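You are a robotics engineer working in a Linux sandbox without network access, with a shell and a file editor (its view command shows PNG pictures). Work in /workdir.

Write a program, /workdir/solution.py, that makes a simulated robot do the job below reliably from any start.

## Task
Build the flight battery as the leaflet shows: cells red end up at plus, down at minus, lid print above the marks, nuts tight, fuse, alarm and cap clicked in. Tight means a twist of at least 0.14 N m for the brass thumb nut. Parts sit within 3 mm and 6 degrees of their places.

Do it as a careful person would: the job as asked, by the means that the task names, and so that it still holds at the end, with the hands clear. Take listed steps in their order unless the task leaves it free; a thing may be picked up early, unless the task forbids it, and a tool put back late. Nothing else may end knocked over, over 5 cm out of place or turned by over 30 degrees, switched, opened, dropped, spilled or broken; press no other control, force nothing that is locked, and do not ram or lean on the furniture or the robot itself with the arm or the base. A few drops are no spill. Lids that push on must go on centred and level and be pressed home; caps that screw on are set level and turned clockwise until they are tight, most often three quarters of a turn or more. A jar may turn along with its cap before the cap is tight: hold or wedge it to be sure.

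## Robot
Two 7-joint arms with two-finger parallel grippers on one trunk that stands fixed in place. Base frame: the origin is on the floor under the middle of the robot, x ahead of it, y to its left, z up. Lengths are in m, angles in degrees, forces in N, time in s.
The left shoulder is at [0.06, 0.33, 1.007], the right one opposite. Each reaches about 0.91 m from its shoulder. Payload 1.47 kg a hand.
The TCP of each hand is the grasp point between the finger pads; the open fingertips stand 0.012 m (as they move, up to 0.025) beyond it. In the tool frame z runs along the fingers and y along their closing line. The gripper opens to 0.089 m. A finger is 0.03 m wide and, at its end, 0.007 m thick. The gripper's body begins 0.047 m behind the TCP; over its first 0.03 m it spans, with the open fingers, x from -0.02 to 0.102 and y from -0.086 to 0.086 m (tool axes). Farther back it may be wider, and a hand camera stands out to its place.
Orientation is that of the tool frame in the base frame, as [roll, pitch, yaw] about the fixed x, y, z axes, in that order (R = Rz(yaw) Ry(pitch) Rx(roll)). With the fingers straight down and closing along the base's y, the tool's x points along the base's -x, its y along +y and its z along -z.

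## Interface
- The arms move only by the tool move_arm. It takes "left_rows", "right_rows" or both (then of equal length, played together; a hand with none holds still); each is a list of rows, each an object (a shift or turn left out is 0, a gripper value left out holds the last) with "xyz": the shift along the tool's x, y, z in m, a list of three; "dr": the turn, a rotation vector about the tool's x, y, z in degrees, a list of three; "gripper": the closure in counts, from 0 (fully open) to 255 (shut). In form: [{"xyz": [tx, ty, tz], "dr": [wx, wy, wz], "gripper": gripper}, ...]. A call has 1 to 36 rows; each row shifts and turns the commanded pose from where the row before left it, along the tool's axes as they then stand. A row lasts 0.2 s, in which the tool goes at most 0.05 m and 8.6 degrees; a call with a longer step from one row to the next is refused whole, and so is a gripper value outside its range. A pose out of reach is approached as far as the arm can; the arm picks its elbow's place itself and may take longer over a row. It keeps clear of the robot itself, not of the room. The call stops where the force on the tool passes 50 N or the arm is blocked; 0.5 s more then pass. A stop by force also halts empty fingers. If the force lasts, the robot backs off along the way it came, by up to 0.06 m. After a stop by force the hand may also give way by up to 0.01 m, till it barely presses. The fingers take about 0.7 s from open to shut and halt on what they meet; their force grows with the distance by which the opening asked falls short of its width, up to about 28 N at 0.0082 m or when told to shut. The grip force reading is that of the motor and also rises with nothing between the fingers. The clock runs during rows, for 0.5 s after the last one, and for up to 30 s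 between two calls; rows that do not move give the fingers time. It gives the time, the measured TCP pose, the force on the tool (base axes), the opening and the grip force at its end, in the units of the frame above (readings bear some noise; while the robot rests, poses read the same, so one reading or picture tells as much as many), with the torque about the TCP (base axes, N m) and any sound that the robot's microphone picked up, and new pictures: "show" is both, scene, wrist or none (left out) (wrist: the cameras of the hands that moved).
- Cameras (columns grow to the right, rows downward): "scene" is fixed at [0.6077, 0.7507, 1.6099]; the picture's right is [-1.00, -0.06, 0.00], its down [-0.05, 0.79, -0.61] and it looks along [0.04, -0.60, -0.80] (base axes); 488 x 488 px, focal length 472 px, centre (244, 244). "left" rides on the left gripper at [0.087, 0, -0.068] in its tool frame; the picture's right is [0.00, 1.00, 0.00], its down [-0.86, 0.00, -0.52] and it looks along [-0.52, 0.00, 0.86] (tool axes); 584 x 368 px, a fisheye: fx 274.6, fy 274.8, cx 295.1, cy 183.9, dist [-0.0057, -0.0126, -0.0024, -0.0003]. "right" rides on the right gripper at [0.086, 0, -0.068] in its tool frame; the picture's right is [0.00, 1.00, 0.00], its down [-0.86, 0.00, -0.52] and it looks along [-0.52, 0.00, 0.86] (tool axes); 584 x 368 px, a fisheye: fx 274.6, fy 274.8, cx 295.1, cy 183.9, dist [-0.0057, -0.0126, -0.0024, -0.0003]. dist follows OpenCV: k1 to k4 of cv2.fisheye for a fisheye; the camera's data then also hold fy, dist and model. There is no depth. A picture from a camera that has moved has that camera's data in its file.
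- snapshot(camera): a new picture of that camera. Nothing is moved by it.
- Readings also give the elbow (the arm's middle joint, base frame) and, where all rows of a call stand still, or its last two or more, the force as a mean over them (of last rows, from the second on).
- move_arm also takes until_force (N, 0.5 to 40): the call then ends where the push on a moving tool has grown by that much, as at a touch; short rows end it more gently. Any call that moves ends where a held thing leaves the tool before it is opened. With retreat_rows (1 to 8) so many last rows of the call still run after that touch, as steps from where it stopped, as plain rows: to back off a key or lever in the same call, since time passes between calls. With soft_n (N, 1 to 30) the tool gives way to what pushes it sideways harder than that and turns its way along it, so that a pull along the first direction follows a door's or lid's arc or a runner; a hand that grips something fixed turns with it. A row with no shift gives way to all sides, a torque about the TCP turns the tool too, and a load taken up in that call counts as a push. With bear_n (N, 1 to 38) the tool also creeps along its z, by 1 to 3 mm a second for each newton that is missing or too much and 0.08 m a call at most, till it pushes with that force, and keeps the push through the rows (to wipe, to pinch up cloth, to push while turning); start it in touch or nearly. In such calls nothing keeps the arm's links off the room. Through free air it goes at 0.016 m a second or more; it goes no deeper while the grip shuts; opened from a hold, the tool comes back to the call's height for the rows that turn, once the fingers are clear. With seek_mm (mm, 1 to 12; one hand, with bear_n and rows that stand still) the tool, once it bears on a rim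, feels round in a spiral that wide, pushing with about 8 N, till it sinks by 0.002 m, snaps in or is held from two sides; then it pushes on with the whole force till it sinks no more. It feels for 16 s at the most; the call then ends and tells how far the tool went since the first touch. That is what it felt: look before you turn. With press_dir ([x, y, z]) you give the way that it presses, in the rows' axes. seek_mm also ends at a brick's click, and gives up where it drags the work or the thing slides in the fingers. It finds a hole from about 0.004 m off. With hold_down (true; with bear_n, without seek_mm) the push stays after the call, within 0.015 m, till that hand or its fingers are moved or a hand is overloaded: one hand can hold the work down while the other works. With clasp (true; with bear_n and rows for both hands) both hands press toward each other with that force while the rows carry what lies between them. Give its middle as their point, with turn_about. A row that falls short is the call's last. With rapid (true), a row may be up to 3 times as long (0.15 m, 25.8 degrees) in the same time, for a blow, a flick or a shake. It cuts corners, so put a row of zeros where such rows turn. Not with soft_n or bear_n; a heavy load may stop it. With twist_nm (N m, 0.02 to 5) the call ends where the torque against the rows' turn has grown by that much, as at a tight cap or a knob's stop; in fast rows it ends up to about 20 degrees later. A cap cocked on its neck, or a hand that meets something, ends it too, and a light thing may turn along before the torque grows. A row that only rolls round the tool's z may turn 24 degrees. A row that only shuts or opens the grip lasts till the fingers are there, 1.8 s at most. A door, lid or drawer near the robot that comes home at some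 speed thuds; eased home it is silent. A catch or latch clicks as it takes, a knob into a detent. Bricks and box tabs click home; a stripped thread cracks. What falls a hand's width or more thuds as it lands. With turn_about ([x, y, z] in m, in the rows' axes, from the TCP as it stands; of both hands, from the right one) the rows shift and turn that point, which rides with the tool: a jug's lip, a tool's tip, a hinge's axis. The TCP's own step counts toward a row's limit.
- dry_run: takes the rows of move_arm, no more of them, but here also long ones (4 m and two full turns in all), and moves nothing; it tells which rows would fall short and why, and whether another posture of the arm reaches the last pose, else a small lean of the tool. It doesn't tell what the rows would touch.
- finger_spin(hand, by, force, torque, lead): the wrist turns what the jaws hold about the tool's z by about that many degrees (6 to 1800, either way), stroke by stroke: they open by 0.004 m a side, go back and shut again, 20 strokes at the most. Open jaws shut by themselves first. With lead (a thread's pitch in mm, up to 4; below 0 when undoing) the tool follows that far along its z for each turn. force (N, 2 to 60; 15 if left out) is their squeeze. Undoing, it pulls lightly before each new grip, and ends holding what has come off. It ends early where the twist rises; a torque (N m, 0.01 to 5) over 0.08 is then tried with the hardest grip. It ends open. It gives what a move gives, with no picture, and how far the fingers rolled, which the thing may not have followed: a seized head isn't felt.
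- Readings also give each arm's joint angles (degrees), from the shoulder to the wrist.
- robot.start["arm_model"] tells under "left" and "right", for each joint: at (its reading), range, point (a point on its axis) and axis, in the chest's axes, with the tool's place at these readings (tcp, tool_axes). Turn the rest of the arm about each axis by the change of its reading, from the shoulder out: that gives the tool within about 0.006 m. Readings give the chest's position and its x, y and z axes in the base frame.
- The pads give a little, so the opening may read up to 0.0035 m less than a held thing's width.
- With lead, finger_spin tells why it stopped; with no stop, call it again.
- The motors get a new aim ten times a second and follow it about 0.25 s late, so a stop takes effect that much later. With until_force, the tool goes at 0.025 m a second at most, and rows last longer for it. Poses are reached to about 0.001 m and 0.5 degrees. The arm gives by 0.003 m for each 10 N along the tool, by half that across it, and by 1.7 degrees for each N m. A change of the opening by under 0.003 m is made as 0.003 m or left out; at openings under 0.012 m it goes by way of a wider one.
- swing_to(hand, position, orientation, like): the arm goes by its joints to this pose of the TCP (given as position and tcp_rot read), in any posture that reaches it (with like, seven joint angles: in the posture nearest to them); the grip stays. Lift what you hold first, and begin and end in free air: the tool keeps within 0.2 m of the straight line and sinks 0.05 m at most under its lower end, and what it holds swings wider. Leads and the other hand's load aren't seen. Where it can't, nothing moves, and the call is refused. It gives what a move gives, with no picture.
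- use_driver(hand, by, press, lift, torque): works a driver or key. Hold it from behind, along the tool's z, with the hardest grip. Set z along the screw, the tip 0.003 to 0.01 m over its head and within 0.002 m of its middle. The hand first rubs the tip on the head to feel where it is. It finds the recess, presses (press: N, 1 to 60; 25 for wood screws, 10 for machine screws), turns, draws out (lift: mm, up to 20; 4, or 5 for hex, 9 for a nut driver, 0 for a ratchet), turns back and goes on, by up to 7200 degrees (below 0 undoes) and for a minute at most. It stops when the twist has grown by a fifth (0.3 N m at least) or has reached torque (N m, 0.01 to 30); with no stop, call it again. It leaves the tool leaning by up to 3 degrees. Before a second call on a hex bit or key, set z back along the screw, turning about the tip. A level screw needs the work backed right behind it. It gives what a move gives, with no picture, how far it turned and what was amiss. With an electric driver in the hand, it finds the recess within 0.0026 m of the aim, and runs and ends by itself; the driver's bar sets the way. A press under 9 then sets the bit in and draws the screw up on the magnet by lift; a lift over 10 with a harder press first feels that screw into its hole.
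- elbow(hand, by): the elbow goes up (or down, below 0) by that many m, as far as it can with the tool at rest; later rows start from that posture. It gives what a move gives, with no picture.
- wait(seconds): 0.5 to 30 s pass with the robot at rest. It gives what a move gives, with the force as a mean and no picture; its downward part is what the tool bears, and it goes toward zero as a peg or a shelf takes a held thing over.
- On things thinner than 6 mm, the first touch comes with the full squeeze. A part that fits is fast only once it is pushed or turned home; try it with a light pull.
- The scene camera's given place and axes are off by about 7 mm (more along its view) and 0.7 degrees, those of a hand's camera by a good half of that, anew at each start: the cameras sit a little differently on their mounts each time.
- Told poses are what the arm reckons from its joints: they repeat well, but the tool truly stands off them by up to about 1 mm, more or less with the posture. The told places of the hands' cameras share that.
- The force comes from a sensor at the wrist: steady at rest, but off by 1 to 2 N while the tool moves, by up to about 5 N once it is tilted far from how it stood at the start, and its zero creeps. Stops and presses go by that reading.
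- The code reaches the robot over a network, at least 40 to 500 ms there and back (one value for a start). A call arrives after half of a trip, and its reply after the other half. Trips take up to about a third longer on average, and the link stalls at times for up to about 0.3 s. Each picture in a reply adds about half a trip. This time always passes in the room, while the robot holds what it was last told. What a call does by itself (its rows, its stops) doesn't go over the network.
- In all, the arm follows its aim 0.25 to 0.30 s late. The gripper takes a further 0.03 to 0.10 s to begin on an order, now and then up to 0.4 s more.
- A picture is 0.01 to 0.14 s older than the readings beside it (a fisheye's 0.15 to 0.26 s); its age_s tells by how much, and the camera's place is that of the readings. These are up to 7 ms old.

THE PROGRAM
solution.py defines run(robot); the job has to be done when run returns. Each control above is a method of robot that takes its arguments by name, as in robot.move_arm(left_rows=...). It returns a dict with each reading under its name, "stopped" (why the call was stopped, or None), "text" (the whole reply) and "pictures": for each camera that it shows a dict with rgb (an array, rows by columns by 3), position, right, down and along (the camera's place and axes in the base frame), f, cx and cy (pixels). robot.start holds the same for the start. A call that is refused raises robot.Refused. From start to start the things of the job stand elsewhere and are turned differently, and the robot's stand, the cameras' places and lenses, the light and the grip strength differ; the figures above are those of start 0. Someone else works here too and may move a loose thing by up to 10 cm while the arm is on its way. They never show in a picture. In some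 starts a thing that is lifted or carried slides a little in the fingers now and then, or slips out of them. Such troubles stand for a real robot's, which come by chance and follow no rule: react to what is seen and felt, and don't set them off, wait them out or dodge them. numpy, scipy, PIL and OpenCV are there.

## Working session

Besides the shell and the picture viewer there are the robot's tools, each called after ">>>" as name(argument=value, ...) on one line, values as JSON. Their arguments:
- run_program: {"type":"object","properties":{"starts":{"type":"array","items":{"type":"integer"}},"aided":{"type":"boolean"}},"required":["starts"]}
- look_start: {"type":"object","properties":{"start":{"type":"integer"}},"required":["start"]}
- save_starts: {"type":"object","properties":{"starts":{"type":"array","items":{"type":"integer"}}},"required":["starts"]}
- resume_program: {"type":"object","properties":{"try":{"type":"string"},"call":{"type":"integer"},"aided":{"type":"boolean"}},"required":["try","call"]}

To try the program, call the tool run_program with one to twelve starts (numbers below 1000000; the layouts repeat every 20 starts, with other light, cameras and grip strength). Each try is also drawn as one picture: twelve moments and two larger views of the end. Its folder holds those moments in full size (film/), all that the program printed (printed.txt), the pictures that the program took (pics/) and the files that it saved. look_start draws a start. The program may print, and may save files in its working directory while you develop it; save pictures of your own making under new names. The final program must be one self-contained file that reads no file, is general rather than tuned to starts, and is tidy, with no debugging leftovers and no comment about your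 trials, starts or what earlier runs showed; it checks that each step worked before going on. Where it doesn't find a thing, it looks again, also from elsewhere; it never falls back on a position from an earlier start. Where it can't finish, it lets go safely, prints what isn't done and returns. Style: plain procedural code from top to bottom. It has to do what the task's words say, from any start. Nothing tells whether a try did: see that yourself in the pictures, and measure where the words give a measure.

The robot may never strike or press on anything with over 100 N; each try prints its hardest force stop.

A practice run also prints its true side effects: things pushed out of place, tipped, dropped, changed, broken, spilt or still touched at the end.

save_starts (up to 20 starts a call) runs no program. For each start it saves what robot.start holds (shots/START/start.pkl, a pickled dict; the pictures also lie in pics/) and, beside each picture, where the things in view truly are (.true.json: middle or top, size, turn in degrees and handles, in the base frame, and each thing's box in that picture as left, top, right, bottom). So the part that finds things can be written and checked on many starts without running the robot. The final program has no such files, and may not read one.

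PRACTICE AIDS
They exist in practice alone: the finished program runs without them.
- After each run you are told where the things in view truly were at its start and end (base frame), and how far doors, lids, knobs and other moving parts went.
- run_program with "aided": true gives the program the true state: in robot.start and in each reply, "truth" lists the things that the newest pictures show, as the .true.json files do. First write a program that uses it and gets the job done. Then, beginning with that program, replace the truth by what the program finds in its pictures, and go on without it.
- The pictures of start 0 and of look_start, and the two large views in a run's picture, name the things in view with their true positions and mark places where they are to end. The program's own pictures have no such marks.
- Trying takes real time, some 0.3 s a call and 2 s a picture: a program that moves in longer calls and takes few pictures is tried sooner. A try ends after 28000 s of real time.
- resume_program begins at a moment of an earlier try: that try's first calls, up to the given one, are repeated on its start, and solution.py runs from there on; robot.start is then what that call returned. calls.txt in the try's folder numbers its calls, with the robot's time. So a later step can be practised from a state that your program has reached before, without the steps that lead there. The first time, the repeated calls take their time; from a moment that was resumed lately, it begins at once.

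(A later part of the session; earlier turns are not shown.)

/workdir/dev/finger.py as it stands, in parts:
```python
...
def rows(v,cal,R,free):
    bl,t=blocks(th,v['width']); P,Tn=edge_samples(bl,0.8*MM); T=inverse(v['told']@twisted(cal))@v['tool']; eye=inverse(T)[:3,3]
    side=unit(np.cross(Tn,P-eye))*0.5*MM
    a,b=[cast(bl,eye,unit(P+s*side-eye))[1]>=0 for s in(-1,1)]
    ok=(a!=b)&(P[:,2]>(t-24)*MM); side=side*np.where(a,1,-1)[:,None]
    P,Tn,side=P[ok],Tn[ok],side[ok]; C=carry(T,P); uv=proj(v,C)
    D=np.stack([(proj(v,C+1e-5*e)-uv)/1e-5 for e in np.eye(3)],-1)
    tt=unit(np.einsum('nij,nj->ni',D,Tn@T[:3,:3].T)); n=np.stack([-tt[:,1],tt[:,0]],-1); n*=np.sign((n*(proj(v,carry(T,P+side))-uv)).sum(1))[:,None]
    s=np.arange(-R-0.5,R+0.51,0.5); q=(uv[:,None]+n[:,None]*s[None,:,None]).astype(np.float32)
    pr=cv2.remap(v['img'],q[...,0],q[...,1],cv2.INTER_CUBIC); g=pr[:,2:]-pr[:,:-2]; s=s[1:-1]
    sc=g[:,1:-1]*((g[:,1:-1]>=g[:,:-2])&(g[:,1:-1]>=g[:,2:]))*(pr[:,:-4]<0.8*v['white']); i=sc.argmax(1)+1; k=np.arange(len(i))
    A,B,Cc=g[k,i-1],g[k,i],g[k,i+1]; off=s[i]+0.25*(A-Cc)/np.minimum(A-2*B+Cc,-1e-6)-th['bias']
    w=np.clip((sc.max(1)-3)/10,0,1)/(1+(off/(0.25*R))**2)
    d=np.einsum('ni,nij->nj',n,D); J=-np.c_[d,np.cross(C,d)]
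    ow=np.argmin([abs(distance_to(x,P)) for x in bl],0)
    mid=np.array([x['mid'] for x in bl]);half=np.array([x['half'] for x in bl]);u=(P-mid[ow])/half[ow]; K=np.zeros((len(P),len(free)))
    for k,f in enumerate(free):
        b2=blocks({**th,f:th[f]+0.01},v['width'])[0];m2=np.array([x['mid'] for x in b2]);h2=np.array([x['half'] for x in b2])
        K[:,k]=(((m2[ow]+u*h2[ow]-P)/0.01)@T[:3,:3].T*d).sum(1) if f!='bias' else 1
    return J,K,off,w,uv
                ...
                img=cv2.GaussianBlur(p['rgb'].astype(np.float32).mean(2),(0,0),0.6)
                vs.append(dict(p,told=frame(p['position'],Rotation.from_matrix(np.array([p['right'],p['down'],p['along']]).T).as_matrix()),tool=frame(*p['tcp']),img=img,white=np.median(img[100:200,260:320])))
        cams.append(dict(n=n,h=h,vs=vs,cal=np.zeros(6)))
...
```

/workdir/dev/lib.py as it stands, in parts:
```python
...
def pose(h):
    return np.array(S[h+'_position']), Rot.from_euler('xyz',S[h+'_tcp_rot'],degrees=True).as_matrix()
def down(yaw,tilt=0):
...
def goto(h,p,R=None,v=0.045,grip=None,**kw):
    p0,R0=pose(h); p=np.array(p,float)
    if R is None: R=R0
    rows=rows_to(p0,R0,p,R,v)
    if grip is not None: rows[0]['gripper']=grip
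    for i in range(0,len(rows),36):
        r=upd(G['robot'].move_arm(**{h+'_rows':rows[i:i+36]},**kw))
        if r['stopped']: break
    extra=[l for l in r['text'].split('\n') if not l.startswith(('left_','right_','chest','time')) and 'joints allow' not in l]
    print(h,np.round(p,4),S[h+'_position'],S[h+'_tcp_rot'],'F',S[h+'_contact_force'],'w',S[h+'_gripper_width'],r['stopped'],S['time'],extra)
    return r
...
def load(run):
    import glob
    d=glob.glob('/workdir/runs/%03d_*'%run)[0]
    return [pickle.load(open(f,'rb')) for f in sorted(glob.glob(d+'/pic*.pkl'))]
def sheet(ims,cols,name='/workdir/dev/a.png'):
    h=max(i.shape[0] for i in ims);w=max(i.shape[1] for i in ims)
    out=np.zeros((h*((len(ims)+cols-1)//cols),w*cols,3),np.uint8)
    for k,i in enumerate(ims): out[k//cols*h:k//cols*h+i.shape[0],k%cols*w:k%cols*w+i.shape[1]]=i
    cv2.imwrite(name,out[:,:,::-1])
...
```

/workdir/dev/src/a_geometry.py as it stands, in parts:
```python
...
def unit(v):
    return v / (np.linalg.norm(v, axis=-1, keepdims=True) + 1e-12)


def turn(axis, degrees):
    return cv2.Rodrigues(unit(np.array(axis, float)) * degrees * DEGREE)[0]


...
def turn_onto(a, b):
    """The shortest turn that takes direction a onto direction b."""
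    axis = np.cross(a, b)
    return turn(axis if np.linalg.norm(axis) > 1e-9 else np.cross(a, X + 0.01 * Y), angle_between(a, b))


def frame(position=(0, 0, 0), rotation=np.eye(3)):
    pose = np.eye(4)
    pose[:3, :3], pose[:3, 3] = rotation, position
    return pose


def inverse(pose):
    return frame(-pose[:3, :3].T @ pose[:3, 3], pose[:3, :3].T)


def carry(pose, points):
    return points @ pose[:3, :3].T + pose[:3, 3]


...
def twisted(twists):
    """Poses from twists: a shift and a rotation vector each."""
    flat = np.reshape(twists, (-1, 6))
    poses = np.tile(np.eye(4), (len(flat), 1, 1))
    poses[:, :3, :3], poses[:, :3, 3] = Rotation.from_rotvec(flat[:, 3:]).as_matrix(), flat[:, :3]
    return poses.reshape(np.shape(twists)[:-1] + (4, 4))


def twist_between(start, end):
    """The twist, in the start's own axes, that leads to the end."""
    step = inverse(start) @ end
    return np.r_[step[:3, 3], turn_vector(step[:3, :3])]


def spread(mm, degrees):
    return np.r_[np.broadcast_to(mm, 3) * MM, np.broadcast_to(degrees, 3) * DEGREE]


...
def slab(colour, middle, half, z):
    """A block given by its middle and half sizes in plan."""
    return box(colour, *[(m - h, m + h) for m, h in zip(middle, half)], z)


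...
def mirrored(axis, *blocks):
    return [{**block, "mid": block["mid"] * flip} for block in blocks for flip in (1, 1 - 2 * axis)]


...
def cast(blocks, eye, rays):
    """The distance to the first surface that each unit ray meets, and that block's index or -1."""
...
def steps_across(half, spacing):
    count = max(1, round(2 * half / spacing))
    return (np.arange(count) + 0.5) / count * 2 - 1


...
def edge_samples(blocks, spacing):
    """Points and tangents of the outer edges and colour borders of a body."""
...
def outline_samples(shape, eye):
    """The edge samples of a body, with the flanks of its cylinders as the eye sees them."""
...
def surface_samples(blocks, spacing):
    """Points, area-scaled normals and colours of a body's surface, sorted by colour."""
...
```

View /workdir/dev/a.png

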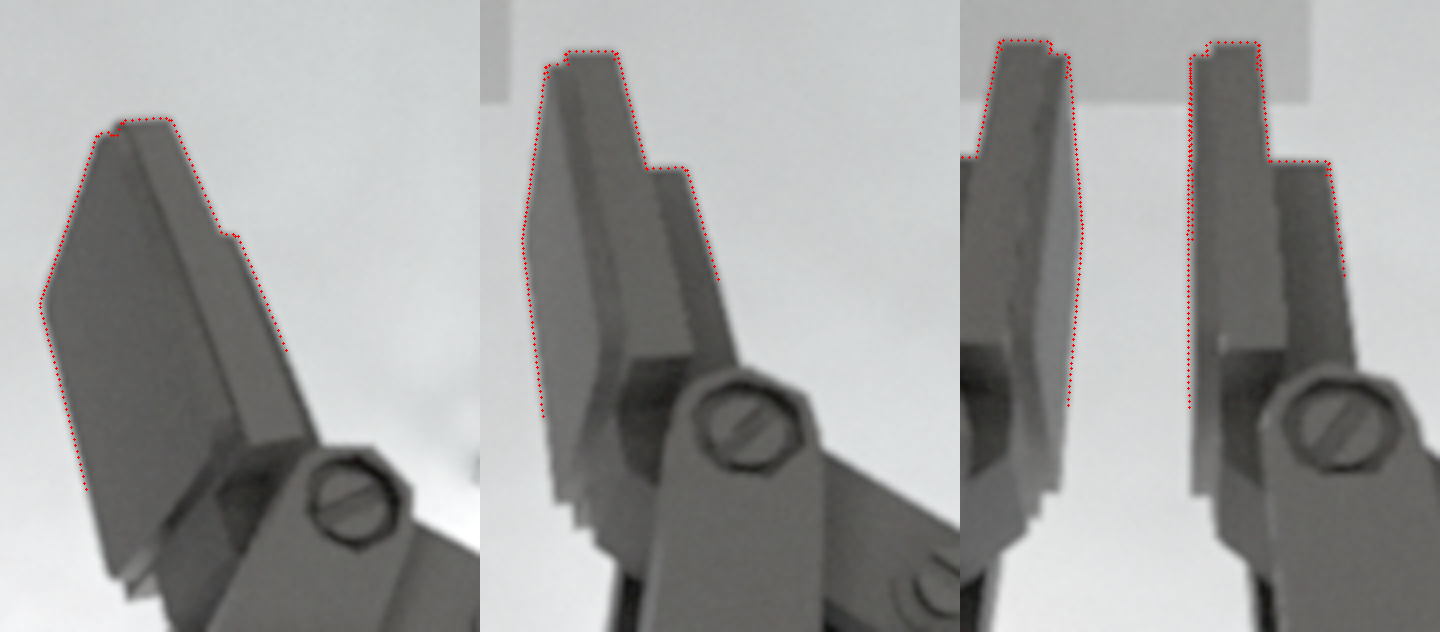

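```bash
cd /workdir/dev/src && cat > b_shapes.py <<'E'
# ---------------------------------------------------------------- the parts
# Sizes are in mm. Each part's x runs along the pack, y across it and z up, as it is fitted.
# The base's marks face -y and begin with plus at -x.

WELLS = [-62.5 + 25 * k for k in range(6)]
WINDOWS = (-50, 0, 50)
STUD = 89
SOCKETS = {"fuse": -41.5, "alarm": -0.6, "cap": 38.5}
BLOCKS = {
    "base": [box("orange", 99, 21, (0, 18)), *mirrored(X, box("orange", (75, 99), 21, (18, 55))),
             *[rod("hole", x, 10.9, (4, 18)) for x in WELLS], *mirrored(Y, box("hole", 80, (14.4, 18), (5, 55))),
             *mirrored(X, rod("steel", STUD, 2.4, (55, 120)))],
    "cell": [rod("blue", 0, 10.5, (0, 61)), rod("red", 0, 10.5, (61, 69.5)),
             rod("steel", 0, 4.5, (69, 70)), rod("steel", 0, 9, (0, 0.5))],
    "grid": [box("slate", 77, 14, (0, 10)), *mirrored(X, box("slate", (77, 99), 14, (0, 25))),
             *[slab("hole", (x, 0), (21.5, 7.5), (0, 10)) for x in WINDOWS],
             *mirrored(X, rod("hole", STUD, 2.7, (0, 25)))],
    "link": [box("copper", 21, 7, (0, 1.2)), box("red", 9, 2.8, (1.2, 16))],
    "panel": [box("lime", 79, 1.5, (0, 89))],
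    "lid": [box("orange", 99, 21, (0, 12)), *mirrored(X, rod("hole", STUD, 2.7, (0, 12))),
            *[slab(colour, (SOCKETS[plug], 0), half, (12, 20)) for plug, outer, rim, slot in
              (("fuse", "black", (15.7, 4), (13, 1)), ("alarm", "white", (12, 5.9), (8.8, 2.4)),
               ("cap", "yellow", (10, 6), (7.3, 3))) for colour, half in ((outer, rim), ("hole", slot))]],
    "nut": [rod("brass", 0, 10, (4.5, 15)), rod("brass", 0, 6.3, (0, 4.5)), rod("hole", 0, 2.6, (0, 15))],
    "fuse": [box("green", 14.5, 4, (0, 20)), *mirrored(X, box("steel", (4.4, 12.5), 0.5, (-7.6, 0)))],
    "alarm": [box("black", 11.8, 6.8, (0, 19.6)), box("white", 8.6, 2, (-6.2, 0)),
              *mirrored(X, rod("white", 5.8, 4.3, (19.6, 21.4)))],
    "cap": [box("yellow", 9.3, 5, (0, 16)), box("yellow", 6.8, 2.4, (-7, 0))],
    "tray": [box("wood", 115, 145, (0, 8)),
             *[slab(colour, (x, -69.6), (a - wall, b - wall), (8, 14.3))
               for x, a, b in ((65.4, 17.6, 5.4), (-8.6, 11.6, 7.6), (-83.4, 12.5, 7))
               for colour, wall in (("wood", 0), ("hole", 3.5))]],
    "rack": [box("wood", 110, 145, (0, 8)),
             *[slab(colour, middle, (half, half), (8, 18)) for middle in product((-60, 0, 60), (-110, -45))
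               for colour, half in (("wood", 15.6), ("hole", 11.9))],
             *[slab(colour, (0, y), half, (8, 20)) for y in (46, 117)
               for colour, half in (("wood", (86, 7.4)), ("hole", (80.5, 2.2)))]],
}
BOARDS = ("tray", "rack")
KEY_COLOURS = {"link": "red"}  # what shows a part from afar, where that isn't its first block


def tip_at(width):
    """How far the fingertips stand beyond the TCP at an opening."""
    return np.sqrt(0.055 ** 2 - (width / 2 - 0.0089) ** 2) - 0.030


def finger_blocks(width):
    pad, tip = width / 2 / MM + 0.15, tip_at(width) / MM
    return mirrored(Y, box("black", (-15.5, 12.2), (pad, pad + 1.6), (tip - 37, tip + 1.2)),
                    box("black", 15, (pad + 1.6, pad + 6.9), (tip - 38, tip)),
                    box("black", 7, (pad + 6.9, pad + 13.8), (tip - 38, tip - 9.1)))


def hand_blocks(width):
    """The gripper with its linkage and camera, in the tool frame."""
    pad, tip = width / 2 / MM, tip_at(width) / MM
    linkage = mirrored(Y, box("black", 17, (pad + 1, pad + 19), (tip - 50, tip - 33)),
                       box("black", 17, (pad / 2, pad + 34), (tip - 62, tip - 44)),
                       box("black", 17, (pad / 4, min(pad + 50, 87)), (-85, tip - 54)))
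    return finger_blocks(width) + linkage + [
        box("black", (-24, 30), 54, (-100, -47)), box("black", 40, 54, (-165, -100)),
        box("black", (-63, -30), 30, (-122, -78)), box("black", (30, 90), 18, (-130, -90)),
        box("black", (70, 118), 24, (-102, -56))]


def body_of(blocks, spacing):
    edges = edge_samples(blocks, spacing)
    middle = (edges[0].min(0) + edges[0].max(0)) / 2
    return {"blocks": blocks, "spacing": spacing, "edges": edges, "middle": middle,
            "half": np.ptp(edges[0], axis=0) / 2, "radius": np.linalg.norm(edges[0] - middle, axis=1).max()}


@lru_cache(maxsize=None)
def hand_shape(width_mm):
    return body_of(hand_blocks(width_mm * MM), 12 * MM)


def sphere_directions(count):
    heights = steps_across(1, 2 / count)
    angles, radii = np.arange(count) * np.pi * (3 - np.sqrt(5)), np.sqrt(1 - heights ** 2)
    return np.c_[radii * np.cos(angles), radii * np.sin(angles), heights]


SIGHTS = sphere_directions(120)


@lru_cache(maxsize=None)
def shape_of(kind):
    """A part's blocks and samples, with the area that each sample shows toward each line of sight."""
    blocks = BLOCKS[kind]
    size = np.sqrt(np.prod(np.sort(2 * blocks[0]["half"])[1:]))
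    shape = body_of(blocks, np.clip(size / 30, 1 * MM, 3 * MM))
    points, normals, colours = surface_samples(blocks, size / 11)
    areas = []
    for sight in SIGHTS:
        rays = points - shape["middle"] - sight
        free = cast(blocks, shape["middle"] + sight, unit(rays))[0] > np.linalg.norm(rays, axis=1) - MM
        areas.append(np.maximum(normals @ sight, 0) * free)
    skin = np.r_[surface_samples(blocks, min(size / 8, 8 * MM))[0], edge_samples(blocks, 3 * MM)[0]]
    return {**shape, "points": points.astype(np.float32), "colours": colours, "skin": skin,
            "areas": np.array(areas, np.float32) / np.sum(areas, axis=1).mean()}


def new_thing(kind, pose):
    return {"kind": kind, "shape": shape_of(kind), "pose": pose, "seat": None}


def middle_of(thing):
    return carry(thing["pose"], thing["shape"]["middle"])


def all_but(*left_out):
    return [thing for thing in things if not any(thing is other for other in left_out)]


E
cat > c_vision.py <<'E'
# ---------------------------------------------------------------- pictures

# Against the table's grey: log red/green, log blue/green, their spreads, least and most brightness.
COLOURS = {
    "table": (0.0, 0.0, 0.07, 0.09, 0.62, 1.25), "wood": (0.23, -0.41, 0.06, 0.11, 0.65, 1.9),
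    "orange": (0.6, -0.78, 0.13, 0.22, 0.4, 2.4), "copper": (0.72, -0.55, 0.15, 0.22, 0.5, 1.8),
    "red": (1.35, 0.05, 0.3, 0.25, 0.6, 2.2), "brass": (0.3, -1.2, 0.09, 0.3, 0.5, 1.5),
    "yellow": (0.22, -1.45, 0.08, 0.35, 1.2, 2.4), "lime": (0.0, -0.78, 0.06, 0.2, 0.7, 2.2),
    "green": (-1.0, -0.72, 0.3, 0.22, 0.5, 1.9), "blue": (-0.7, 0.65, 0.25, 0.2, 0.6, 2.2),
    "slate": (-0.04, 0.08, 0.1, 0.12, 0.15, 0.6), "black": (0.0, 0.0, 0.14, 0.16, 0.0, 0.42),
    "steel": (0.0, 0.0, 0.1, 0.12, 1.0, 2.4), "white": (0.0, 0.0, 0.1, 0.14, 1.1, 2.6),
}
NAMES = list(COLOURS)


def project(view, points):
    """Pixels of points given in the camera's frame."""
    x, y, z = points[..., 0], points[..., 1], points[..., 2]
    fx, fy, cx, cy, *dist = view["lens"]
    off = np.sqrt(x * x + y * y) + 1e-9
    angle = np.arctan2(off, z)
    square = angle * angle
    scale = angle / off * (1 + square * (dist[0] + square * (dist[1] + square * (dist[2] + square * dist[3]))))
    return np.stack([cx + fx * x * scale, cy + fy * y * scale], -1).astype(points.dtype)


def pixels_of(view, points):
    return project(view, carry(inverse(view["camera"]), points))


def in_picture(view, pixels, border=4):
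    limit = np.array(view["rgb"].shape[1::-1]) - 1 - border
    return (((pixels > border) & (pixels < limit)).all(-1)
            & (np.linalg.norm(pixels - view["lens"][2:4], axis=-1) < view["lens"][0] - border))


def sample(image, pixels, how=cv2.INTER_LINEAR):
    return cv2.remap(image, np.asarray(pixels, np.float32), None, how)


@lru_cache(maxsize=None)
def coarse_rays(lens, size):
    """The rays of a picture at half its size, in the camera's frame."""
    rows, columns = np.mgrid[0.5:size[0]:2, 0.5:size[1]:2]
    x, y = (columns - lens[2]) / lens[0], (rows - lens[3]) / lens[1]
    angle = off = np.hypot(x, y) + 1e-9
    for _ in range(8):
        angle = off / np.polyval([*lens[:3:-1], 1], angle ** 2)
    return np.dstack([x / off * np.sin(angle), y / off * np.sin(angle), np.cos(angle)]).astype(np.float32)


def hand_thing(hand):
    return {"kind": "hand", "shape": hand_shape(round(readings[hand + "_gripper_width"] / MM)), "pose": tool(hand)}


def tool(hand):
    rotation = Rotation.from_euler("xyz", readings[hand + "_tcp_rot"], degrees=True).as_matrix()
    return frame(readings[hand + "_position"], rotation)


def view_from(hand, picture):
    axes = Rotation.from_matrix(np.transpose([picture["right"], picture["down"], picture["along"]])).as_matrix()
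    own = hand_thing(hand)
    own["shape"] = {**own["shape"], "blocks": own["shape"]["blocks"][:-4]}
    return {"rgb": np.asarray(picture["rgb"]), "hands": [own, hand_thing(OTHER[hand])], "hand": hand,
            "width": readings[hand + "_gripper_width"],
            "lens": tuple(map(float, (picture["f"], picture["fy"], picture["cx"], picture["cy"], *picture["dist"]))),
            "camera": frame(picture["position"], axes) @ mounts.get(hand, np.eye(4))}


def table_grey(view):
    """The colour of the bare table, from the plain pixels whose rays end on it."""
    rays = coarse_rays(view["lens"], view["rgb"].shape[:2]) @ view["camera"][:3, :3].T
    spots = view["camera"][:3, 3] + rays * (TABLE - view["camera"][2, 3]) / np.minimum(rays[..., 2:], -1e-3)
    rgb = view["rgb"][::2, ::2].astype(np.float32)
    plain = (np.abs(spots[..., :2] - (0.7, 0)) < (0.2, 0.6)).all(-1) & (np.ptp(rgb, axis=2) < 0.25 * rgb.max(2))
    plain &= rgb[..., 1] > 0.6 * np.percentile(rgb[..., 1], 70)
    if plain.mean() > 0.08:
        whites[view["hand"]] = np.median(rgb[plain], axis=0)
    return whites.get(view["hand"], np.full(3, 110, np.float32))


def colour_matches(view):
    """For each colour, how well each pixel shows it rather than the table or a board, from 0 to 255."""
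    if "matches" not in view:
        rgb = cv2.GaussianBlur(view["rgb"].astype(np.float32), (0, 0), 0.7) / table_grey(view)
        red, green, blue = np.log(np.moveaxis(rgb, 2, 0) + 0.1)
        light = np.log(rgb.max(2) + 0.01)
        likeness = []
        for warm, cool, warm_spread, cool_spread, least, most in COLOURS.values():
            beyond = np.clip(light, float(np.log(least + 0.01)), float(np.log(most))) - light
            square = ((red - green - warm) / warm_spread) ** 2 + ((blue - green - cool) / cool_spread) ** 2
            likeness.append((1 + (square + (beyond / 0.08) ** 2) / 8) ** -4)
        ground = likeness[0] + likeness[1] + 0.03
        view["matches"] = np.array([255 * one / (ground + one * (k > 1)) for k, one in enumerate(likeness)], np.uint8)
    return view["matches"]


def paint(view, thing):
    """Adds a thing to what a picture is expected to show."""
    eye, shape = inverse(thing["pose"]) @ view["camera"], thing["shape"]
    points = carry(inverse(eye), shape["edges"][0])
    pixels = project(view, points[points[:, 2] > 0]) / 2
    if len(pixels):
        (left, top), (right, bottom) = np.maximum([pixels.min(0) - 2, pixels.max(0) + 3], 0).astype(int)
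        rays, label, depth = (image[top:bottom, left:right] for image in (
            coarse_rays(view["lens"], view["rgb"].shape[:2]), view["label"], view["depth"]))
        far, found = (a.reshape(depth.shape) for a in
                      cast(shape["blocks"], eye[:3, 3], rays.reshape(-1, 3) @ eye[:3, :3].T))
        nearer = far < depth
        depth[nearer] = 1 if thing["kind"] in BOARDS else far[nearer]
        label[nearer] = np.array([NAMES.index(b["colour"]) if b["colour"] != "hole" else 0
                                  for b in shape["blocks"]])[found[nearer]]


def expect(views, known):
    """Sets what the pictures should show with only the known things there."""
    for view in views:
        size = coarse_rays(view["lens"], view["rgb"].shape[:2]).shape[:2]
        view["label"], view["depth"] = np.zeros(size, np.uint8), np.full(size, 2, np.float32)
        for thing in known + view["hands"]:
            paint(view, thing)


def evidence(view, colours):
    """How much better each colour explains the pixels than the known things do, and those things' distances."""
    matches = colour_matches(view)
    label, depth = (cv2.resize(view[name], matches.shape[:0:-1], interpolation=cv2.INTER_NEAREST)
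                    for name in ("label", "depth"))
    explained = np.take_along_axis(matches, label[None], 0)[0]
    explained = np.maximum(explained, np.maximum(matches[0] * 0.8, matches[1] * 0.8 * (colours[0] != "wood")))
    explained = np.maximum(explained, 60).astype(np.float32)
    depth[~picture_mask(view)] = 0
    return [(matches[NAMES.index(colour)] - explained) / 200 for colour in colours], depth


def picture_mask(view):
    if "mask" not in view:
        view["mask"] = in_picture(view, np.dstack(np.indices(view["rgb"].shape[:2])[::-1]))
    return view["mask"]


# ---------------------------------------------------------------- finding parts by their colours

def blocked(eye, points, others):
    """Which points the other things hide from the eye."""
    rays, far = unit(points - eye), np.linalg.norm(points - eye, axis=1)
    hidden = np.zeros(len(points), bool)
    for other in others:
        offset, back = middle_of(other) - eye, inverse(other["pose"])
        near = np.linalg.norm(offset - rays * np.clip(rays @ offset, 0, far)[:, None], axis=1)
        near = near < other["shape"]["radius"]
        if near.any():
            depth = cast(other["shape"]["blocks"], carry(back, eye), rays[near] @ back[:3, :3].T)[0]
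            hidden[near] |= depth < far[near] - MM
    return hidden


def likely_spots(kind, views, count, near=None, within=None):
    """The places over the table where a kind's colour shows unexplained in most pictures."""
    shape = shape_of(kind)
    colour = KEY_COLOURS.get(kind, shape["blocks"][0]["colour"])
    step = 4 * MM
    plan = np.moveaxis(np.mgrid[0.46:0.97:step, -0.66:0.66:step], 0, -1).astype(np.float32)
    allowed = True if near is None else np.linalg.norm(plan - near[:2], axis=-1) < within
    heights = {"cell": (13, 40), "panel": (6, 52), "base": (20,)}.get(kind, (5, 10, 15))
    points = np.stack([np.dstack([plan, np.full(plan.shape[:2], TABLE + h * MM, np.float32)]) for h in heights])
    total, seen = np.zeros((2,) + points.shape[:-1], np.float32)
    for view in views:
        (gain,), depth = evidence(view, [colour])
        for layer, spots in enumerate(carry(inverse(view["camera"]).astype(np.float32), points)):
            pixels = project(view, spots)
            visible = sample(depth, pixels, cv2.INTER_NEAREST) > np.linalg.norm(spots, axis=-1)
            total[layer] += sample(gain, pixels) * visible
            seen[layer] += visible
    blur = np.clip(0.3 * shape["radius"] / step, 1, 14) if kind != "cell" else 1.5
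    strength = np.maximum(total / (seen + 0.5), 0)
    strength = ndimage.gaussian_filter(strength, (0, blur, blur)) * allowed
    peaks = np.argwhere((strength == ndimage.maximum_filter(strength, (3, 5, 5))) & (strength > 0.1 * strength.max()))
    return [points[tuple(peak)] for peak in sorted(peaks, key=lambda peak: -strength[tuple(peak)])[:count]]


def scorer(shape, views, spot):
    """A function that gives, for poses near the spot, the picture area explained and the area shown."""
    colours, starts = np.unique(shape["colours"], return_index=True)
    usable = [view for view in views if in_picture(view, pixels_of(view, spot), -shape["radius"] / 2 / MM)]
    usable = sorted(usable, key=lambda view: np.linalg.norm(view["camera"][:3, 3] - spot))[:5]
    layers = [evidence(view, colours) for view in usable]

    def score(poses):
        explained, shown = np.zeros((2, len(poses)))
        for view, (gains, depth) in zip(usable, layers):
            seen = (inverse(view["camera"]) @ poses).astype(np.float32)
            points = shape["points"] @ seen[:, :3, :3].transpose(0, 2, 1) + seen[:, None, :3, 3]
            middles = seen[:, :3, :3] @ shape["middle"] + seen[:, :3, 3]
            sights = (-np.einsum("nij,ni->nj", seen[:, :3, :3], middles) @ SIGHTS.T).argmax(1)
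            pixels, far = project(view, points), np.sqrt(np.einsum("...i,...i", points, points))
            areas = shape["areas"][sights] * (sample(depth, pixels, cv2.INTER_NEAREST) > far - 2 * MM)
            areas *= (float(np.linalg.norm(view["camera"][:3, 3] - spot)) / far) ** 2
            for gain, first, last in zip(gains, starts, [*starts[1:], None]):
                explained += (sample(gain, pixels[:, first:last]) * areas[:, first:last]).sum(1)
            shown += areas.sum(1)
        return explained / max(len(usable), 1), shown / max(len(usable), 1)
    return score


def lowest(shape, poses):
    return (poses[..., 2, :3] @ shape["edges"][0][::3].T).min(-1) + poses[..., 2, 3]


def climb(shape, merit, poses, steps, free=(1, 1, 1, 1, 1, 1)):
    """Improves each pose by trial steps along and about its axes; gives the poses best first, with their merits."""
    levers = np.sqrt((shape["half"] ** 2).sum() - shape["half"] ** 2)
    moves = np.diag(np.r_[1, 1, 1, 1.3 / levers])[np.array(free, bool)]
    pivot, rows = frame(shape["middle"]), np.arange(len(poses))
    merits = merit(poses)
    for step in steps:
        trials = poses[:, None] @ (pivot @ twisted(np.r_[moves, -moves] * step) @ inverse(pivot))
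        found = merit(trials.reshape(-1, 4, 4)).reshape(len(poses), -1)
        ahead, behind = np.hsplit(found, 2)
        bend = np.maximum(2 * merits[:, None] - ahead - behind, 1e-6)
        joint = poses @ pivot @ twisted(np.clip((ahead - behind) / 2 / bend, -1, 1) @ moves * step) @ inverse(pivot)
        trials = np.concatenate([trials, joint[:, None], poses[:, None]], 1)
        found = np.c_[found, merit(joint), merits]
        poses, merits = trials[rows, found.argmax(1)], found.max(1)
    order = np.argsort(-merits)
    return poses[order], merits[order]


def ways_up(kind):
    """Directions in a part's frame that may point up as it lies."""
    if kind in (*BOARDS, "base"):
        return [Z]
    if kind in ("cell", "nut"):
        return [turn(Y, angle) @ Z for angle in range(0, 181, 30)]
    ups = [up for up in product((-1, 0, 1), repeat=3) if any(up) and (up[1], up[0]) >= (0, 0)]
    if kind in ("lid", "grid", "panel"):
        return [np.array(up, float) for up in (*ups, (0, -1, 0)) if np.abs(up).sum() == 1 and not up[0]]
    return unit(np.array(ups, float))


def pose_near(kind, views, spot):
    """The resting pose near the spot that explains the pictures best, its merit and how well its colours match."""
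    shape = shape_of(kind)
    score = scorer(shape, views, spot)
    planar = kind in (*BOARDS, "base")
    free = (1, 1, 0, 0, 0, 1) if planar else (1, 1, 1, 1, 1, kind not in ("cell", "nut"))

    def merit(poses):
        height = (lowest(shape, poses) - TABLE) / MM
        return score(poses)[0] - 0.03 * np.maximum(-height - 1, 0) - 0.015 * np.clip(height - 10, 0, 15)

    seeds = []
    for up in ways_up(kind):
        poses = np.array([frame(spot, turn(Z, yaw) @ turn_onto(up, Z)) for yaw in range(0, 360, 12)])
        poses = poses @ frame(-shape["middle"])
        poses[:, 2, 3] += TABLE + (0 if planar else 4 * MM) - lowest(shape, poses)
        merits = merit(poses)
        peaks = np.flatnonzero((merits >= np.roll(merits, 1)) & (merits >= np.roll(merits, -1)))
        seeds += list(poses[peaks[np.argsort(-merits[peaks])[:4 if planar else 2]]])
    step = np.clip(0.15 * shape["radius"], 2.5 * MM, 12 * MM)
    poses = climb(shape, merit, np.array(seeds), step * np.array([1, 1, 0.7]), free)[0][:6]
    poses = climb(shape, merit, poses, np.geomspace(0.7 * step, 1.2 * MM, 6), free)[0][:2]
    pivot = frame(shape["middle"])
    flips = np.array([pivot @ frame(rotation=turn(axis, angle)) @ inverse(pivot) for axis, angle in
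                      [(Z, 0), (Z, 180)] + [(X, 180), (Y, 90), (Y, -90)] * (not planar)])
    poses = climb(shape, merit, np.r_[poses[0] @ flips, poses[1:]], np.array([2, 2, 1.5, 1]) * MM, free)[0][:3]
    poses, merits = climb(shape, merit, poses, np.array([1, 0.7, 0.5, 0.5, 0.3]) * MM, free)
    explained, shown = score(poses[:1])
    return poses[0], merits[0], explained[0] / (shown[0] + 0.05)


def search(kind, views, near=None, within=None, tries=3):
    """The best unexplained thing of a kind in the pictures, or None."""
    best = None
    for spot in likely_spots(kind, views, tries, near, within):
        found = pose_near(kind, views, spot)
        if found[2] > 0.3 and (best is None or found[1] > best[1]):
            best = found
    return None if best is None else {**new_thing(kind, best[0]), "match": best[2]}


# ---------------------------------------------------------------- measuring by edges

def edge_terms(view, camera, points, tangents, reach, outward=None):
    """For edge points in the base frame: the offset of the picture's edge in pixels, its weight, and the
    offset's slope with the point's place. With outward, only steps from dark to light that way count."""
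    back = inverse(camera)
    pixels = project(view, carry(back, points))
    slopes = np.stack([project(view, carry(back, points + 1e-5 * axis)) - pixels for axis in (X, Y, Z)], -1) / 1e-5
    along = unit(np.einsum("nij,nj->ni", slopes, tangents))
    across = along[:, ::-1] * (-1, 1)
    slopes = np.einsum("ni,nij->nj", across, slopes)
    steps = np.arange(-reach - 1, reach + 1.1, 0.5)
    image = cv2.GaussianBlur(view["rgb"].astype(np.float32), (0, 0), 0.6)
    line = pixels[:, None] + across[:, None] * steps[:, None]
    profile = sum(sample(image, line + side * along[:, None], cv2.INTER_CUBIC) for side in (-0.7, 0.7)) / 2
    rise = profile[:, 2:] - profile[:, :-2]
    if outward is None:
        rise = np.linalg.norm(rise, axis=2)
    else:
        rise = np.maximum(rise.sum(2) * np.sign((slopes * outward).sum(1))[:, None], 0)
    before, at, after = rise[:, :-2], rise[:, 1:-1], rise[:, 2:]
    merit = np.sqrt(at) * (at >= before) * (at >= after) * np.exp(-(steps[2:-2] / reach) ** 2)
    peak = np.arange(len(points)), merit.argmax(1)
    offsets = steps[2:-2][peak[1]] + ((before - after) / 4 / np.minimum(before - 2 * at + after, -1e-6))[peak]
    weights = np.clip((at[peak] - 3) / 15, 0, 1) * (merit[peak] > 0) * in_picture(view, pixels, reach + 3)
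    return offsets, weights / (1 + (4 * offsets / reach) ** 2) * (2 / reach) ** 2, slopes


def twist_terms(pose, points, slopes):
    """The slopes with a twist of the pose that carries the points."""
    local = slopes @ pose[:3, :3]
    return np.c_[local, np.cross(carry(inverse(pose), points), local)]


def visible_edges(thing, eye, others):
    points, tangents = outline_samples(thing["shape"], carry(inverse(thing["pose"]), eye))
    points, tangents = carry(thing["pose"], points), tangents @ thing["pose"][:3, :3].T
    keep = ~blocked(eye, points, [thing]) & (np.abs((unit(points - eye) * tangents).sum(1)) < 0.95)
    points, tangents = points[keep], tangents[keep]
    aside = unit(np.cross(tangents, points - eye)) * 0.8 * MM
    keep = ~blocked(eye, np.r_[points + aside, points - aside], others).reshape(2, -1).any(0)
    return points[keep], tangents[keep]


def measure(targets, views, doubts, view_doubts=None, reaches=(4, 3, 2, 2, 1.5)):
    """Fits the targets' poses to the pictures' edges, each camera being free to shift a little.
    A doubt is a target's spread along and about its own axes. Gives each target's share of edges that fit."""
    origins = [thing["pose"] @ frame(thing["shape"]["middle"]) for thing in targets] + [v["camera"] for v in views]
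    stiffness = np.concatenate([*doubts, *(view_doubts or [spread(0.4, 0.1)] * len(views))]) ** -2.0
    twists = np.zeros((len(origins), 6))
    for reach in reaches:
        poses = origins @ twisted(twists)
        matrix, pull = np.diag(stiffness), -stiffness * twists.ravel()
        fits = np.zeros((len(targets), 2))
        for (i, thing), (j, view) in product(enumerate(targets), enumerate(views, len(targets))):
            points, tangents = visible_edges(thing, poses[j][:3, 3], all_but(thing) + view["hands"])
            inside = in_picture(view, project(view, carry(inverse(poses[j]), points)), 6)
            points, tangents = points[inside], tangents[inside]
            if len(points):
                offsets, weights, slopes = edge_terms(view, poses[j], points, tangents, reach)
                terms = np.c_[twist_terms(poses[i], points, slopes), -twist_terms(poses[j], points, slopes)]
                columns = np.r_[6 * i:6 * i + 6, 6 * j:6 * j + 6]
                matrix[np.ix_(columns, columns)] += terms.T @ (terms * weights[:, None])
                pull[columns] += terms.T @ (weights * offsets)
                fits[i] += ((weights > 0.05) & (np.abs(offsets) < 0.8)).sum(), len(points)
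        twists += np.linalg.solve(matrix, pull).reshape(-1, 6)
        for thing, origin, twist in zip(targets, origins, twists):
            thing["pose"] = origin @ twisted(twist) @ frame(-thing["shape"]["middle"])
    return fits[:, 0] / (fits[:, 1] + 10)


def calibrate(hand, views):
    """Finds how a camera sits on its mount from the outline of its own fingers at several openings."""
    stiffness, twist = spread(3.5, 0.25) ** -2.0, np.zeros(6)
    for reach in (28, 20, 14, 10, 6, 4, 3, 2, 2, 1.5, 1.5):
        matrix, pull, fits = np.diag(stiffness), -stiffness * twist, []
        for view in views:
            blocks, pose, camera = finger_blocks(view["width"]), view["hands"][0]["pose"], view["camera"] @ twisted(twist)
            points, tangents = edge_samples(blocks, MM)
            eye = carry(inverse(pose), camera[:3, 3])
            aside = unit(np.cross(tangents, points - eye)) * 0.5 * MM
            one, other = (cast(blocks, eye, unit(points + side * aside - eye))[1] >= 0 for side in (-1, 1))
            keep = (one != other) & (points[:, 2] > tip_at(view["width"]) - 24 * MM)
            outward = (aside * np.where(one, 1, -1)[:, None])[keep] @ pose[:3, :3].T
            points, tangents = carry(pose, points[keep]), tangents[keep] @ pose[:3, :3].T
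            offsets, weights, slopes = edge_terms(view, camera, points, tangents, reach, outward)
            terms = -twist_terms(camera, points, slopes)
            matrix += terms.T @ (terms * weights[:, None])
            pull += terms.T @ (weights * offsets)
            fits += list((weights > 0.05) & (np.abs(offsets) < 0.8))
        twist += np.linalg.solve(matrix, pull)
    if np.mean(fits) > 0.6:
        mounts[hand] = twisted(twist)
    return hand in mounts


E
cd .. && cat > build.sh <<'E'
#!/bin/sh
cd /workdir/dev && cat src/[a-z]_*.py > prog.py
E
chmod +x build.sh && cat > off.py <<'E'
# offline helpers
import os; os.environ['OMP_NUM_THREADS']=os.environ['OPENBLAS_NUM_THREADS']='1'
import pickle,glob,json,time,sys,lib
import prog as P
from prog import *
cv2.setNumThreads(1)
np.set_printoptions(precision=2,suppress=True,linewidth=170)
def mk(p):
    h=p['cam']; readings[h+'_position']=p['tcp'][0]; readings[h+'_tcp_rot']=Rotation.from_matrix(p['tcp'][1]).as_euler('xyz',degrees=True); readings[h+'_gripper_width']=p['width']
    o=OTHER[h]; readings[o+'_position']=[0,0,0]; readings[o+'_tcp_rot']=[0,0,0]; readings[o+'_gripper_width']=0.08
    return view_from(h,p)
def survey_views(n):
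    d=glob.glob('/workdir/runs/00[78]_start%d'%(100+n))[0]
    pics=[pickle.load(open(f,'rb')) for f in sorted(glob.glob(d+'/pic*.pkl'))]
    mounts.clear()
    for h in HANDS: assert calibrate(h,[mk(p) for p in pics if p['tag']=='finger' and p['cam']==h])
    return [mk(p) for p in pics if p['tag']=='survey']
def draw(view,ths,s=1,box=None,gam=1.2):
    im=(255*(view['rgb']/255.)**(1/gam)).astype(np.uint8); lo=np.zeros(2)
    if box is not None:
        c,r=box; lo=np.round(pixels_of(view,c)).astype(int)-r; im=cv2.warpAffine(im,np.float32([[1,0,-lo[0]],[0,1,-lo[1]]]),(2*r,2*r))
    im=cv2.resize(im,None,fx=s,fy=s,interpolation=cv2.INTER_CUBIC)
    for t in ths:
        pts,_=visible_edges(t,view['camera'][:3,3],[x for x in ths if x is not t]+view['hands'])
        if not len(pts): continue
        uv=((pixels_of(view,pts)-lo+0.5)*s-0.5).round().astype(int); ok=(uv>=0).all(1)&(uv[:,0]<im.shape[1])&(uv[:,1]<im.shape[0])
        im[uv[ok,1],uv[ok,0]]=(0,255,255)
    return im
def desc(t):
    R=t['pose'][:3,:3]
    return '%s %s up%s yaw%.1f'%(t['kind'],np.round(middle_of(t)*1000,1),np.round(R[2],2),np.degrees(np.arctan2(R[1,0],R[0,0])))
E
./build.sh; head -c 700 /workdir/shots/0/pics/000_scene.true.json; cat > t3.py <<'E'
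from off import *
t0=time.time()
for k in BLOCKS: s=shape_of(k); print(k,len(s['points']),len(s['edges'][0]),len(s['skin']),round(time.time()-t0,1))
n=int(sys.argv[1]); V=survey_views(n); print({h:twist_between(np.eye(4),mounts[h])/spread(1,1) for h in HANDS},time.time()-t0)
expect(V,[])
for kind,cnt,side in [('tray',1,-1),('rack',1,1),('base',1,0),('lid',1,0),('grid',1,0),('panel',2,0),('cell',6,0),('fuse',1,0),('cap',1,0),('alarm',1,0),('link',3,0),('nut',2,0)]:
    for i in range(cnt):
        t0=time.time(); t=search(kind,V,*((np.array([0.7,0.35*side]),0.33) if side else (None,None)),tries=2)
        if t is None: print(kind,'none'); continue
        things.append(t); t1=time.time(); a=desc(t)
        f=measure([t],V,[spread(3,6)])
        for v in V: paint(v,t)
        print(a,'m%.2f'%t['match'],'->',desc(t),f,'%.1f %.1f'%(t1-t0,time.time()-t1))
lib.sheet([draw(V[k],things,1.5) for k in (0,3,4,7)],2)
E
python t3.py 7
```

```text
{"time_s": 0.0, "things": [{"name": "pack base", "centre": [0.683, 0.018, 0.8], "size": [0.198, 0.042, 0.12], "yaw": -68.0, "tilt": 0, "foot_top_z": [0.74, 0.86], "box": [212, 163, 256, 257]}, {"name": "blue cell", "centre": [0.625, 0.528, 0.775], "size": [0.021, 0.021, 0.07], "yaw": 42.0, "tilt": 0, "foot_top_z": [0.74, 0.81], "box": [239, 430, 252, 454]}, {"name": "blue cell", "centre": [0.558, 0.271, 0.783], "size": [0.021, 0.021, 0.07], "yaw": -96.0, "tilt": 180, "foot_top_z": [0.748, 0.818], "box": [280, 295, 292, 320]}, {"name": "blue cell", "centre": [0.623, 0.264, 0.783], "size": [0.021, 0.021, 0.07], "yaw": -96.0, "tilt": 0, "foot_top_z": [0.748, 0.818], "box": [249, 291, 259, 316]}base 922 654 1632 0.1
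cell 526 291 404 0.1
grid 616 866 970 0.2
link 438 384 390 0.2
panel 286 336 838 0.2
lid 359 598 1051 0.3
nut 502 198 351 0.3
fuse 478 364 428 0.3
alarm 628 448 485 0.4
cap 611 246 403 0.4
tray 311 868 3142 0.4
rack 430 1696 4488 0.6
{'left': array([ 2.61, -2.7 ,  3.26, -0.07,  0.07, -0.45]), 'right': array([ 4.74, -1.6 ,  4.95, -0.13,  0.24, -0.29])} 1.3446650505065918
tray [ 651.6 -226.7  747.2] up[-0. -0.  1.] yaw-76.6 m0.49 -> tray [ 652.5 -223.5  749.9] up[0. 0. 1.] yaw-77.8 [0.35] 0.5 0.1
rack [748.9 327.2 750. ] up[-0. -0.  1.] yaw83.9 m0.73 -> rack [749.  327.9 747.3] up[-0. -0.  1.] yaw84.1 [0.41] 0.1 0.2
base [623.7  89.  800. ] up[-0. -0.  1.] yaw-1.8 m0.49 -> base [623.9  89.3 797.9] up[ 0. -0.  1.] yaw-3.0 [0.82] 0.2 0.1
lid [ 818.5 -196.4  755.8] up[-0.02 -0.02  1.  ] yaw-78.0 m0.59 -> lid [ 818.2 -196.2  756.1] up[-0.    0.02  1.  ] yaw-78.2 [0.9] 0.3 0.1
grid none
panel [861.2 320.2 796.2] up[0.13 0.07 0.99] yaw-97.7 m0.40 -> panel [860.3 320.2 796.9] up[0.09 0.03 1.  ] yaw-97.0 [0.67] 0.2 0.1
panel [794.9 325.2 802.6] up[-0.11  0.   -0.99] yaw81.2 m0.32 -> panel [794.2 324.  804.3] up[-0.07 -0.01 -1.  ] yaw81.3 [0.5] 0.2 0.1
cell [567.8 409.5 749.7] up[ 1.    0.04 -0.  ] yaw-95.1 m0.61 -> cell [567.9 410.6 746.4] up[1.   0.04 0.01] yaw-82.5 [0.88] 0.3 0.1
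cell [581.  173.3 774.4] up[-0.03 -0.01  1.  ] yaw-107.6 m0.53 -> cell [581.3 173.7 772.1] up[-0.01 -0.    1.  ] yaw-107.6 [0.87] 0.3 0.1
cell none
cell none
cell none
cell none
fuse [ 733.  -310.5  750. ] up[ 0.05 -1.   -0.09] yaw13.6 m0.59 -> fuse [ 733.1 -310.7  748.9] up[ 0.05 -1.    0.03] yaw13.5 [0.86] 0.2 0.1
cap [ 665.6 -235.4  751.5] up[0.01 0.95 0.3 ] yaw157.1 m0.60 -> cap [ 665.3 -235.9  751.5] up[-0.02  1.    0.05] yaw152.3 [0.82] 0.5 0.1
alarm [ 766.3 -267.6  765.2] up[-0.15 -0.07 -0.99] yaw-68.8 m0.37 -> alarm [ 766.  -267.7  767. ] up[-0.06 -0.11 -0.99] yaw-73.5 [0.36] 0.5 0.1
link [596.5 -29.7 747.7] up[-0.   -0.02  1.  ] yaw177.7 m0.48 -> link [596.6 -29.7 745.3] up[-0. -0.  1.] yaw176.2 [0.9] 0.4 0.1
link [ 574.6 -365.1  750.8] up[-0.12  0.17  0.98] yaw-116.6 m0.59 -> link [ 574.2 -364.7  749.4] up[-0.17  0.2   0.96] yaw-118.6 [0.9] 0.4 0.1
link [ 968.9 -124.4  757.7] up[ 0.02  0.72 -0.7 ] yaw90.0 m0.75 -> link [ 966.5 -124.5  757.1] up[ 0.04  0.72 -0.69] yaw88.4 [0.52] 0.4 0.1
nut [ 975.7 -101.9  759.2] up[-0.32 -0.13  0.94] yaw-154.6 m0.44 -> nut [ 979.1 -101.   760. ] up[-0.29 -0.05  0.96] yaw-154.4 [0.26] 0.3 0.1
nut none
```

```bash
cd /workdir/dev && cat >> off.py <<'E'
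KIND={'pack base':'base','blue cell':'cell','cell grid':'grid','copper link':'link','side panel':'panel','pack lid':'lid','brass thumb nut':'nut'}
def truth(n):
    out=[]
    for f in glob.glob('/workdir/shots/%d/pics/*.true.json'%(n%20)):
        for t in json.load(open(f))['things']:
            if not any(o['name']==t['name'] and np.allclose(o['centre'],t['centre']) for o in out): out.append(t)
    return out
E
cat > t4.py <<'E'
from off import *
acc={}
for n in range(0,20):
    V=survey_views(n); things.clear(); T=truth(n)
    for t in T:
        k=KIND[t['name']]
        if t['tilt'] in(0,180) :
            R=turn(Z,t['yaw'])@turn(X,t['tilt']); things.append(new_thing(k,frame(t['centre'],R)@frame(-shape_of(k)['middle'])))
    for t in things: t['fit']=measure([t],V,[spread(3,2)],reaches=(5,4,3,2,2))[0]
    expect(V,things)
    for kind,side in [('tray',-1),('rack',1),('fuse',0),('cap',0),('alarm',0)]:
        t=search(kind,V,*((np.array([0.7,0.35*side]),0.33) if side else (np.array([0.62,-0.25]),0.25)),tries=2)
        if t is None: continue
        things.append(t); t['fit']=measure([t],V,[spread(3,6)])[0]+0.5*(side!=0)
        for v in V: paint(v,t)
    for v in V:
        expect([v],[t for t in things if t['fit']>0.6]); rgb=cv2.GaussianBlur(v['rgb'].astype(np.float32),(0,0),0.7)/table_grey(v)
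        lab=cv2.resize(v['label'],(584,368),interpolation=0); rays=coarse_rays(v['lens'],(368,584))@v['camera'][:3,:3].T
        sp=v['camera'][:3,3]+rays*(TABLE-v['camera'][2,3])/np.minimum(rays[...,2:],-1e-3); ontab=cv2.resize((abs(sp[...,:2]-(0.69,0))<(0.2,0.6)).all(-1).astype(np.uint8),(584,368),interpolation=0)>0
        fing=cv2.resize(v['depth'],(584,368),interpolation=0)<0.16
        for k,name in enumerate(NAMES):
            m=cv2.erode((lab==k).astype(np.uint8),np.ones((3,3)))>0; m&=picture_mask(v)&ontab&~fing
            c=rgb[m]
            if len(c)>400: c=c[np.random.randint(len(c),size=400)]
            acc.setdefault(name,[]).append(c)
pickle.dump(acc,open('colours.pkl','wb'))
for name,c in acc.items():
    c=np.concatenate(c)
    if not len(c): continue
    L=np.log(c+0.1); q=(3,16,50,84,97)
    print('%-7s'%name,len(c),np.percentile(L[:,0]-L[:,1],q),np.percentile(L[:,2]-L[:,1],q),np.percentile(c.max(1),q))
import matplotlib
E
time python t4.py
```

```text
table   64000 [-0.02 -0.01  0.    0.01  0.12] [-0.22 -0.01 -0.    0.01  0.02] [0.68 0.9  1.   1.06 1.18]
wood    64000 [0.06 0.18 0.21 0.24 0.26] [-0.64 -0.38 -0.34 -0.31 -0.23] [0.59 0.84 1.16 1.36 1.48]
orange  61440 [0.37 0.42 0.46 0.52 0.66] [-0.73 -0.61 -0.54 -0.45 -0.35] [0.4  0.74 1.21 1.51 1.63]
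copper  15675 [0.33 0.43 0.5  0.56 0.66] [-0.52 -0.49 -0.43 -0.31 -0.2 ] [0.66 0.81 0.97 1.11 1.25]
red     30256 [0.57 0.84 1.   1.11 1.21] [-0.3  -0.17 -0.08 -0.05  0.02] [0.72 1.02 1.33 1.42 1.51]
brass   16885 [0.17 0.23 0.25 0.29 0.41] [-1.21 -0.98 -0.87 -0.69 -0.43] [0.55 0.77 1.12 1.24 1.4 ]
yellow  14204 [0.23 0.25 0.26 0.3  0.36] [-1.42 -1.2  -1.07 -0.89 -0.76] [0.86 1.22 1.57 1.75 1.81]
green   18559 [-0.7  -0.68 -0.63 -0.5  -0.3 ] [-0.68 -0.63 -0.6  -0.54 -0.43] [0.54 0.96 1.08 1.13 1.21]
blue    41249 [-0.62 -0.53 -0.37 -0.19  0.  ] [0.13 0.25 0.36 0.43 0.45] [0.48 0.68 0.91 1.17 1.33]
slate   37354 [-0.02 -0.01  0.01  0.04  0.09] [-0.07  0.    0.03  0.04  0.06] [0.27 0.39 0.58 0.65 0.7 ]
black   23879 [-0.01 -0.    0.02  0.15  0.32] [-0.27 -0.12 -0.01  0.01  0.02] [0.26 0.35 0.57 1.04 1.1 ]
steel   30424 [-0.04  0.    0.02  0.19  0.44] [-0.51 -0.13 -0.02  0.    0.06] [0.78 0.97 1.24 1.38 1.56]
white   6438 [0.04 0.05 0.07 0.12 0.2 ] [-0.2  -0.12 -0.08 -0.07 -0.05] [0.69 1.   1.39 1.62 1.74]Traceback (most recent call last):
  File "/workdir/dev/t4.py", line 32, in <module>
    import matplotlib
ModuleNotFoundError: No module named 'matplotlib'

real	1m39.979s
user	1m39.060s
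sys	0m0.553s
```

```bash
cd /workdir/dev && cat > t5.py <<'E'
from off import *
ims=[]
for n in (0,2,4,10,12,16,18,19):
    V=survey_views(n); xs=np.arange(1.15,0.78,-0.0012); ys=np.arange(0.45,-0.45,-0.0012)
    pts=np.dstack([*np.meshgrid(xs,ys,indexing='ij'),np.full((len(xs),len(ys)),0.74)])
    a,b=[sample(V[k]['rgb'],pixels_of(V[k],pts)) for k in (6,2)]; im=np.where((pts[...,1:2]>0),a,b).copy()
    for x in (0.9,1.0,1.1): im[int((1.15-x)/0.0012),::3]=(0,255,255)
    for y in (-.3,0,.3): im[::3,int((0.45-y)/0.0012)]=(0,255,255)
    ims.append(im)
lib.sheet(ims,2)
E
python t5.py
```

```text
(no output)
```

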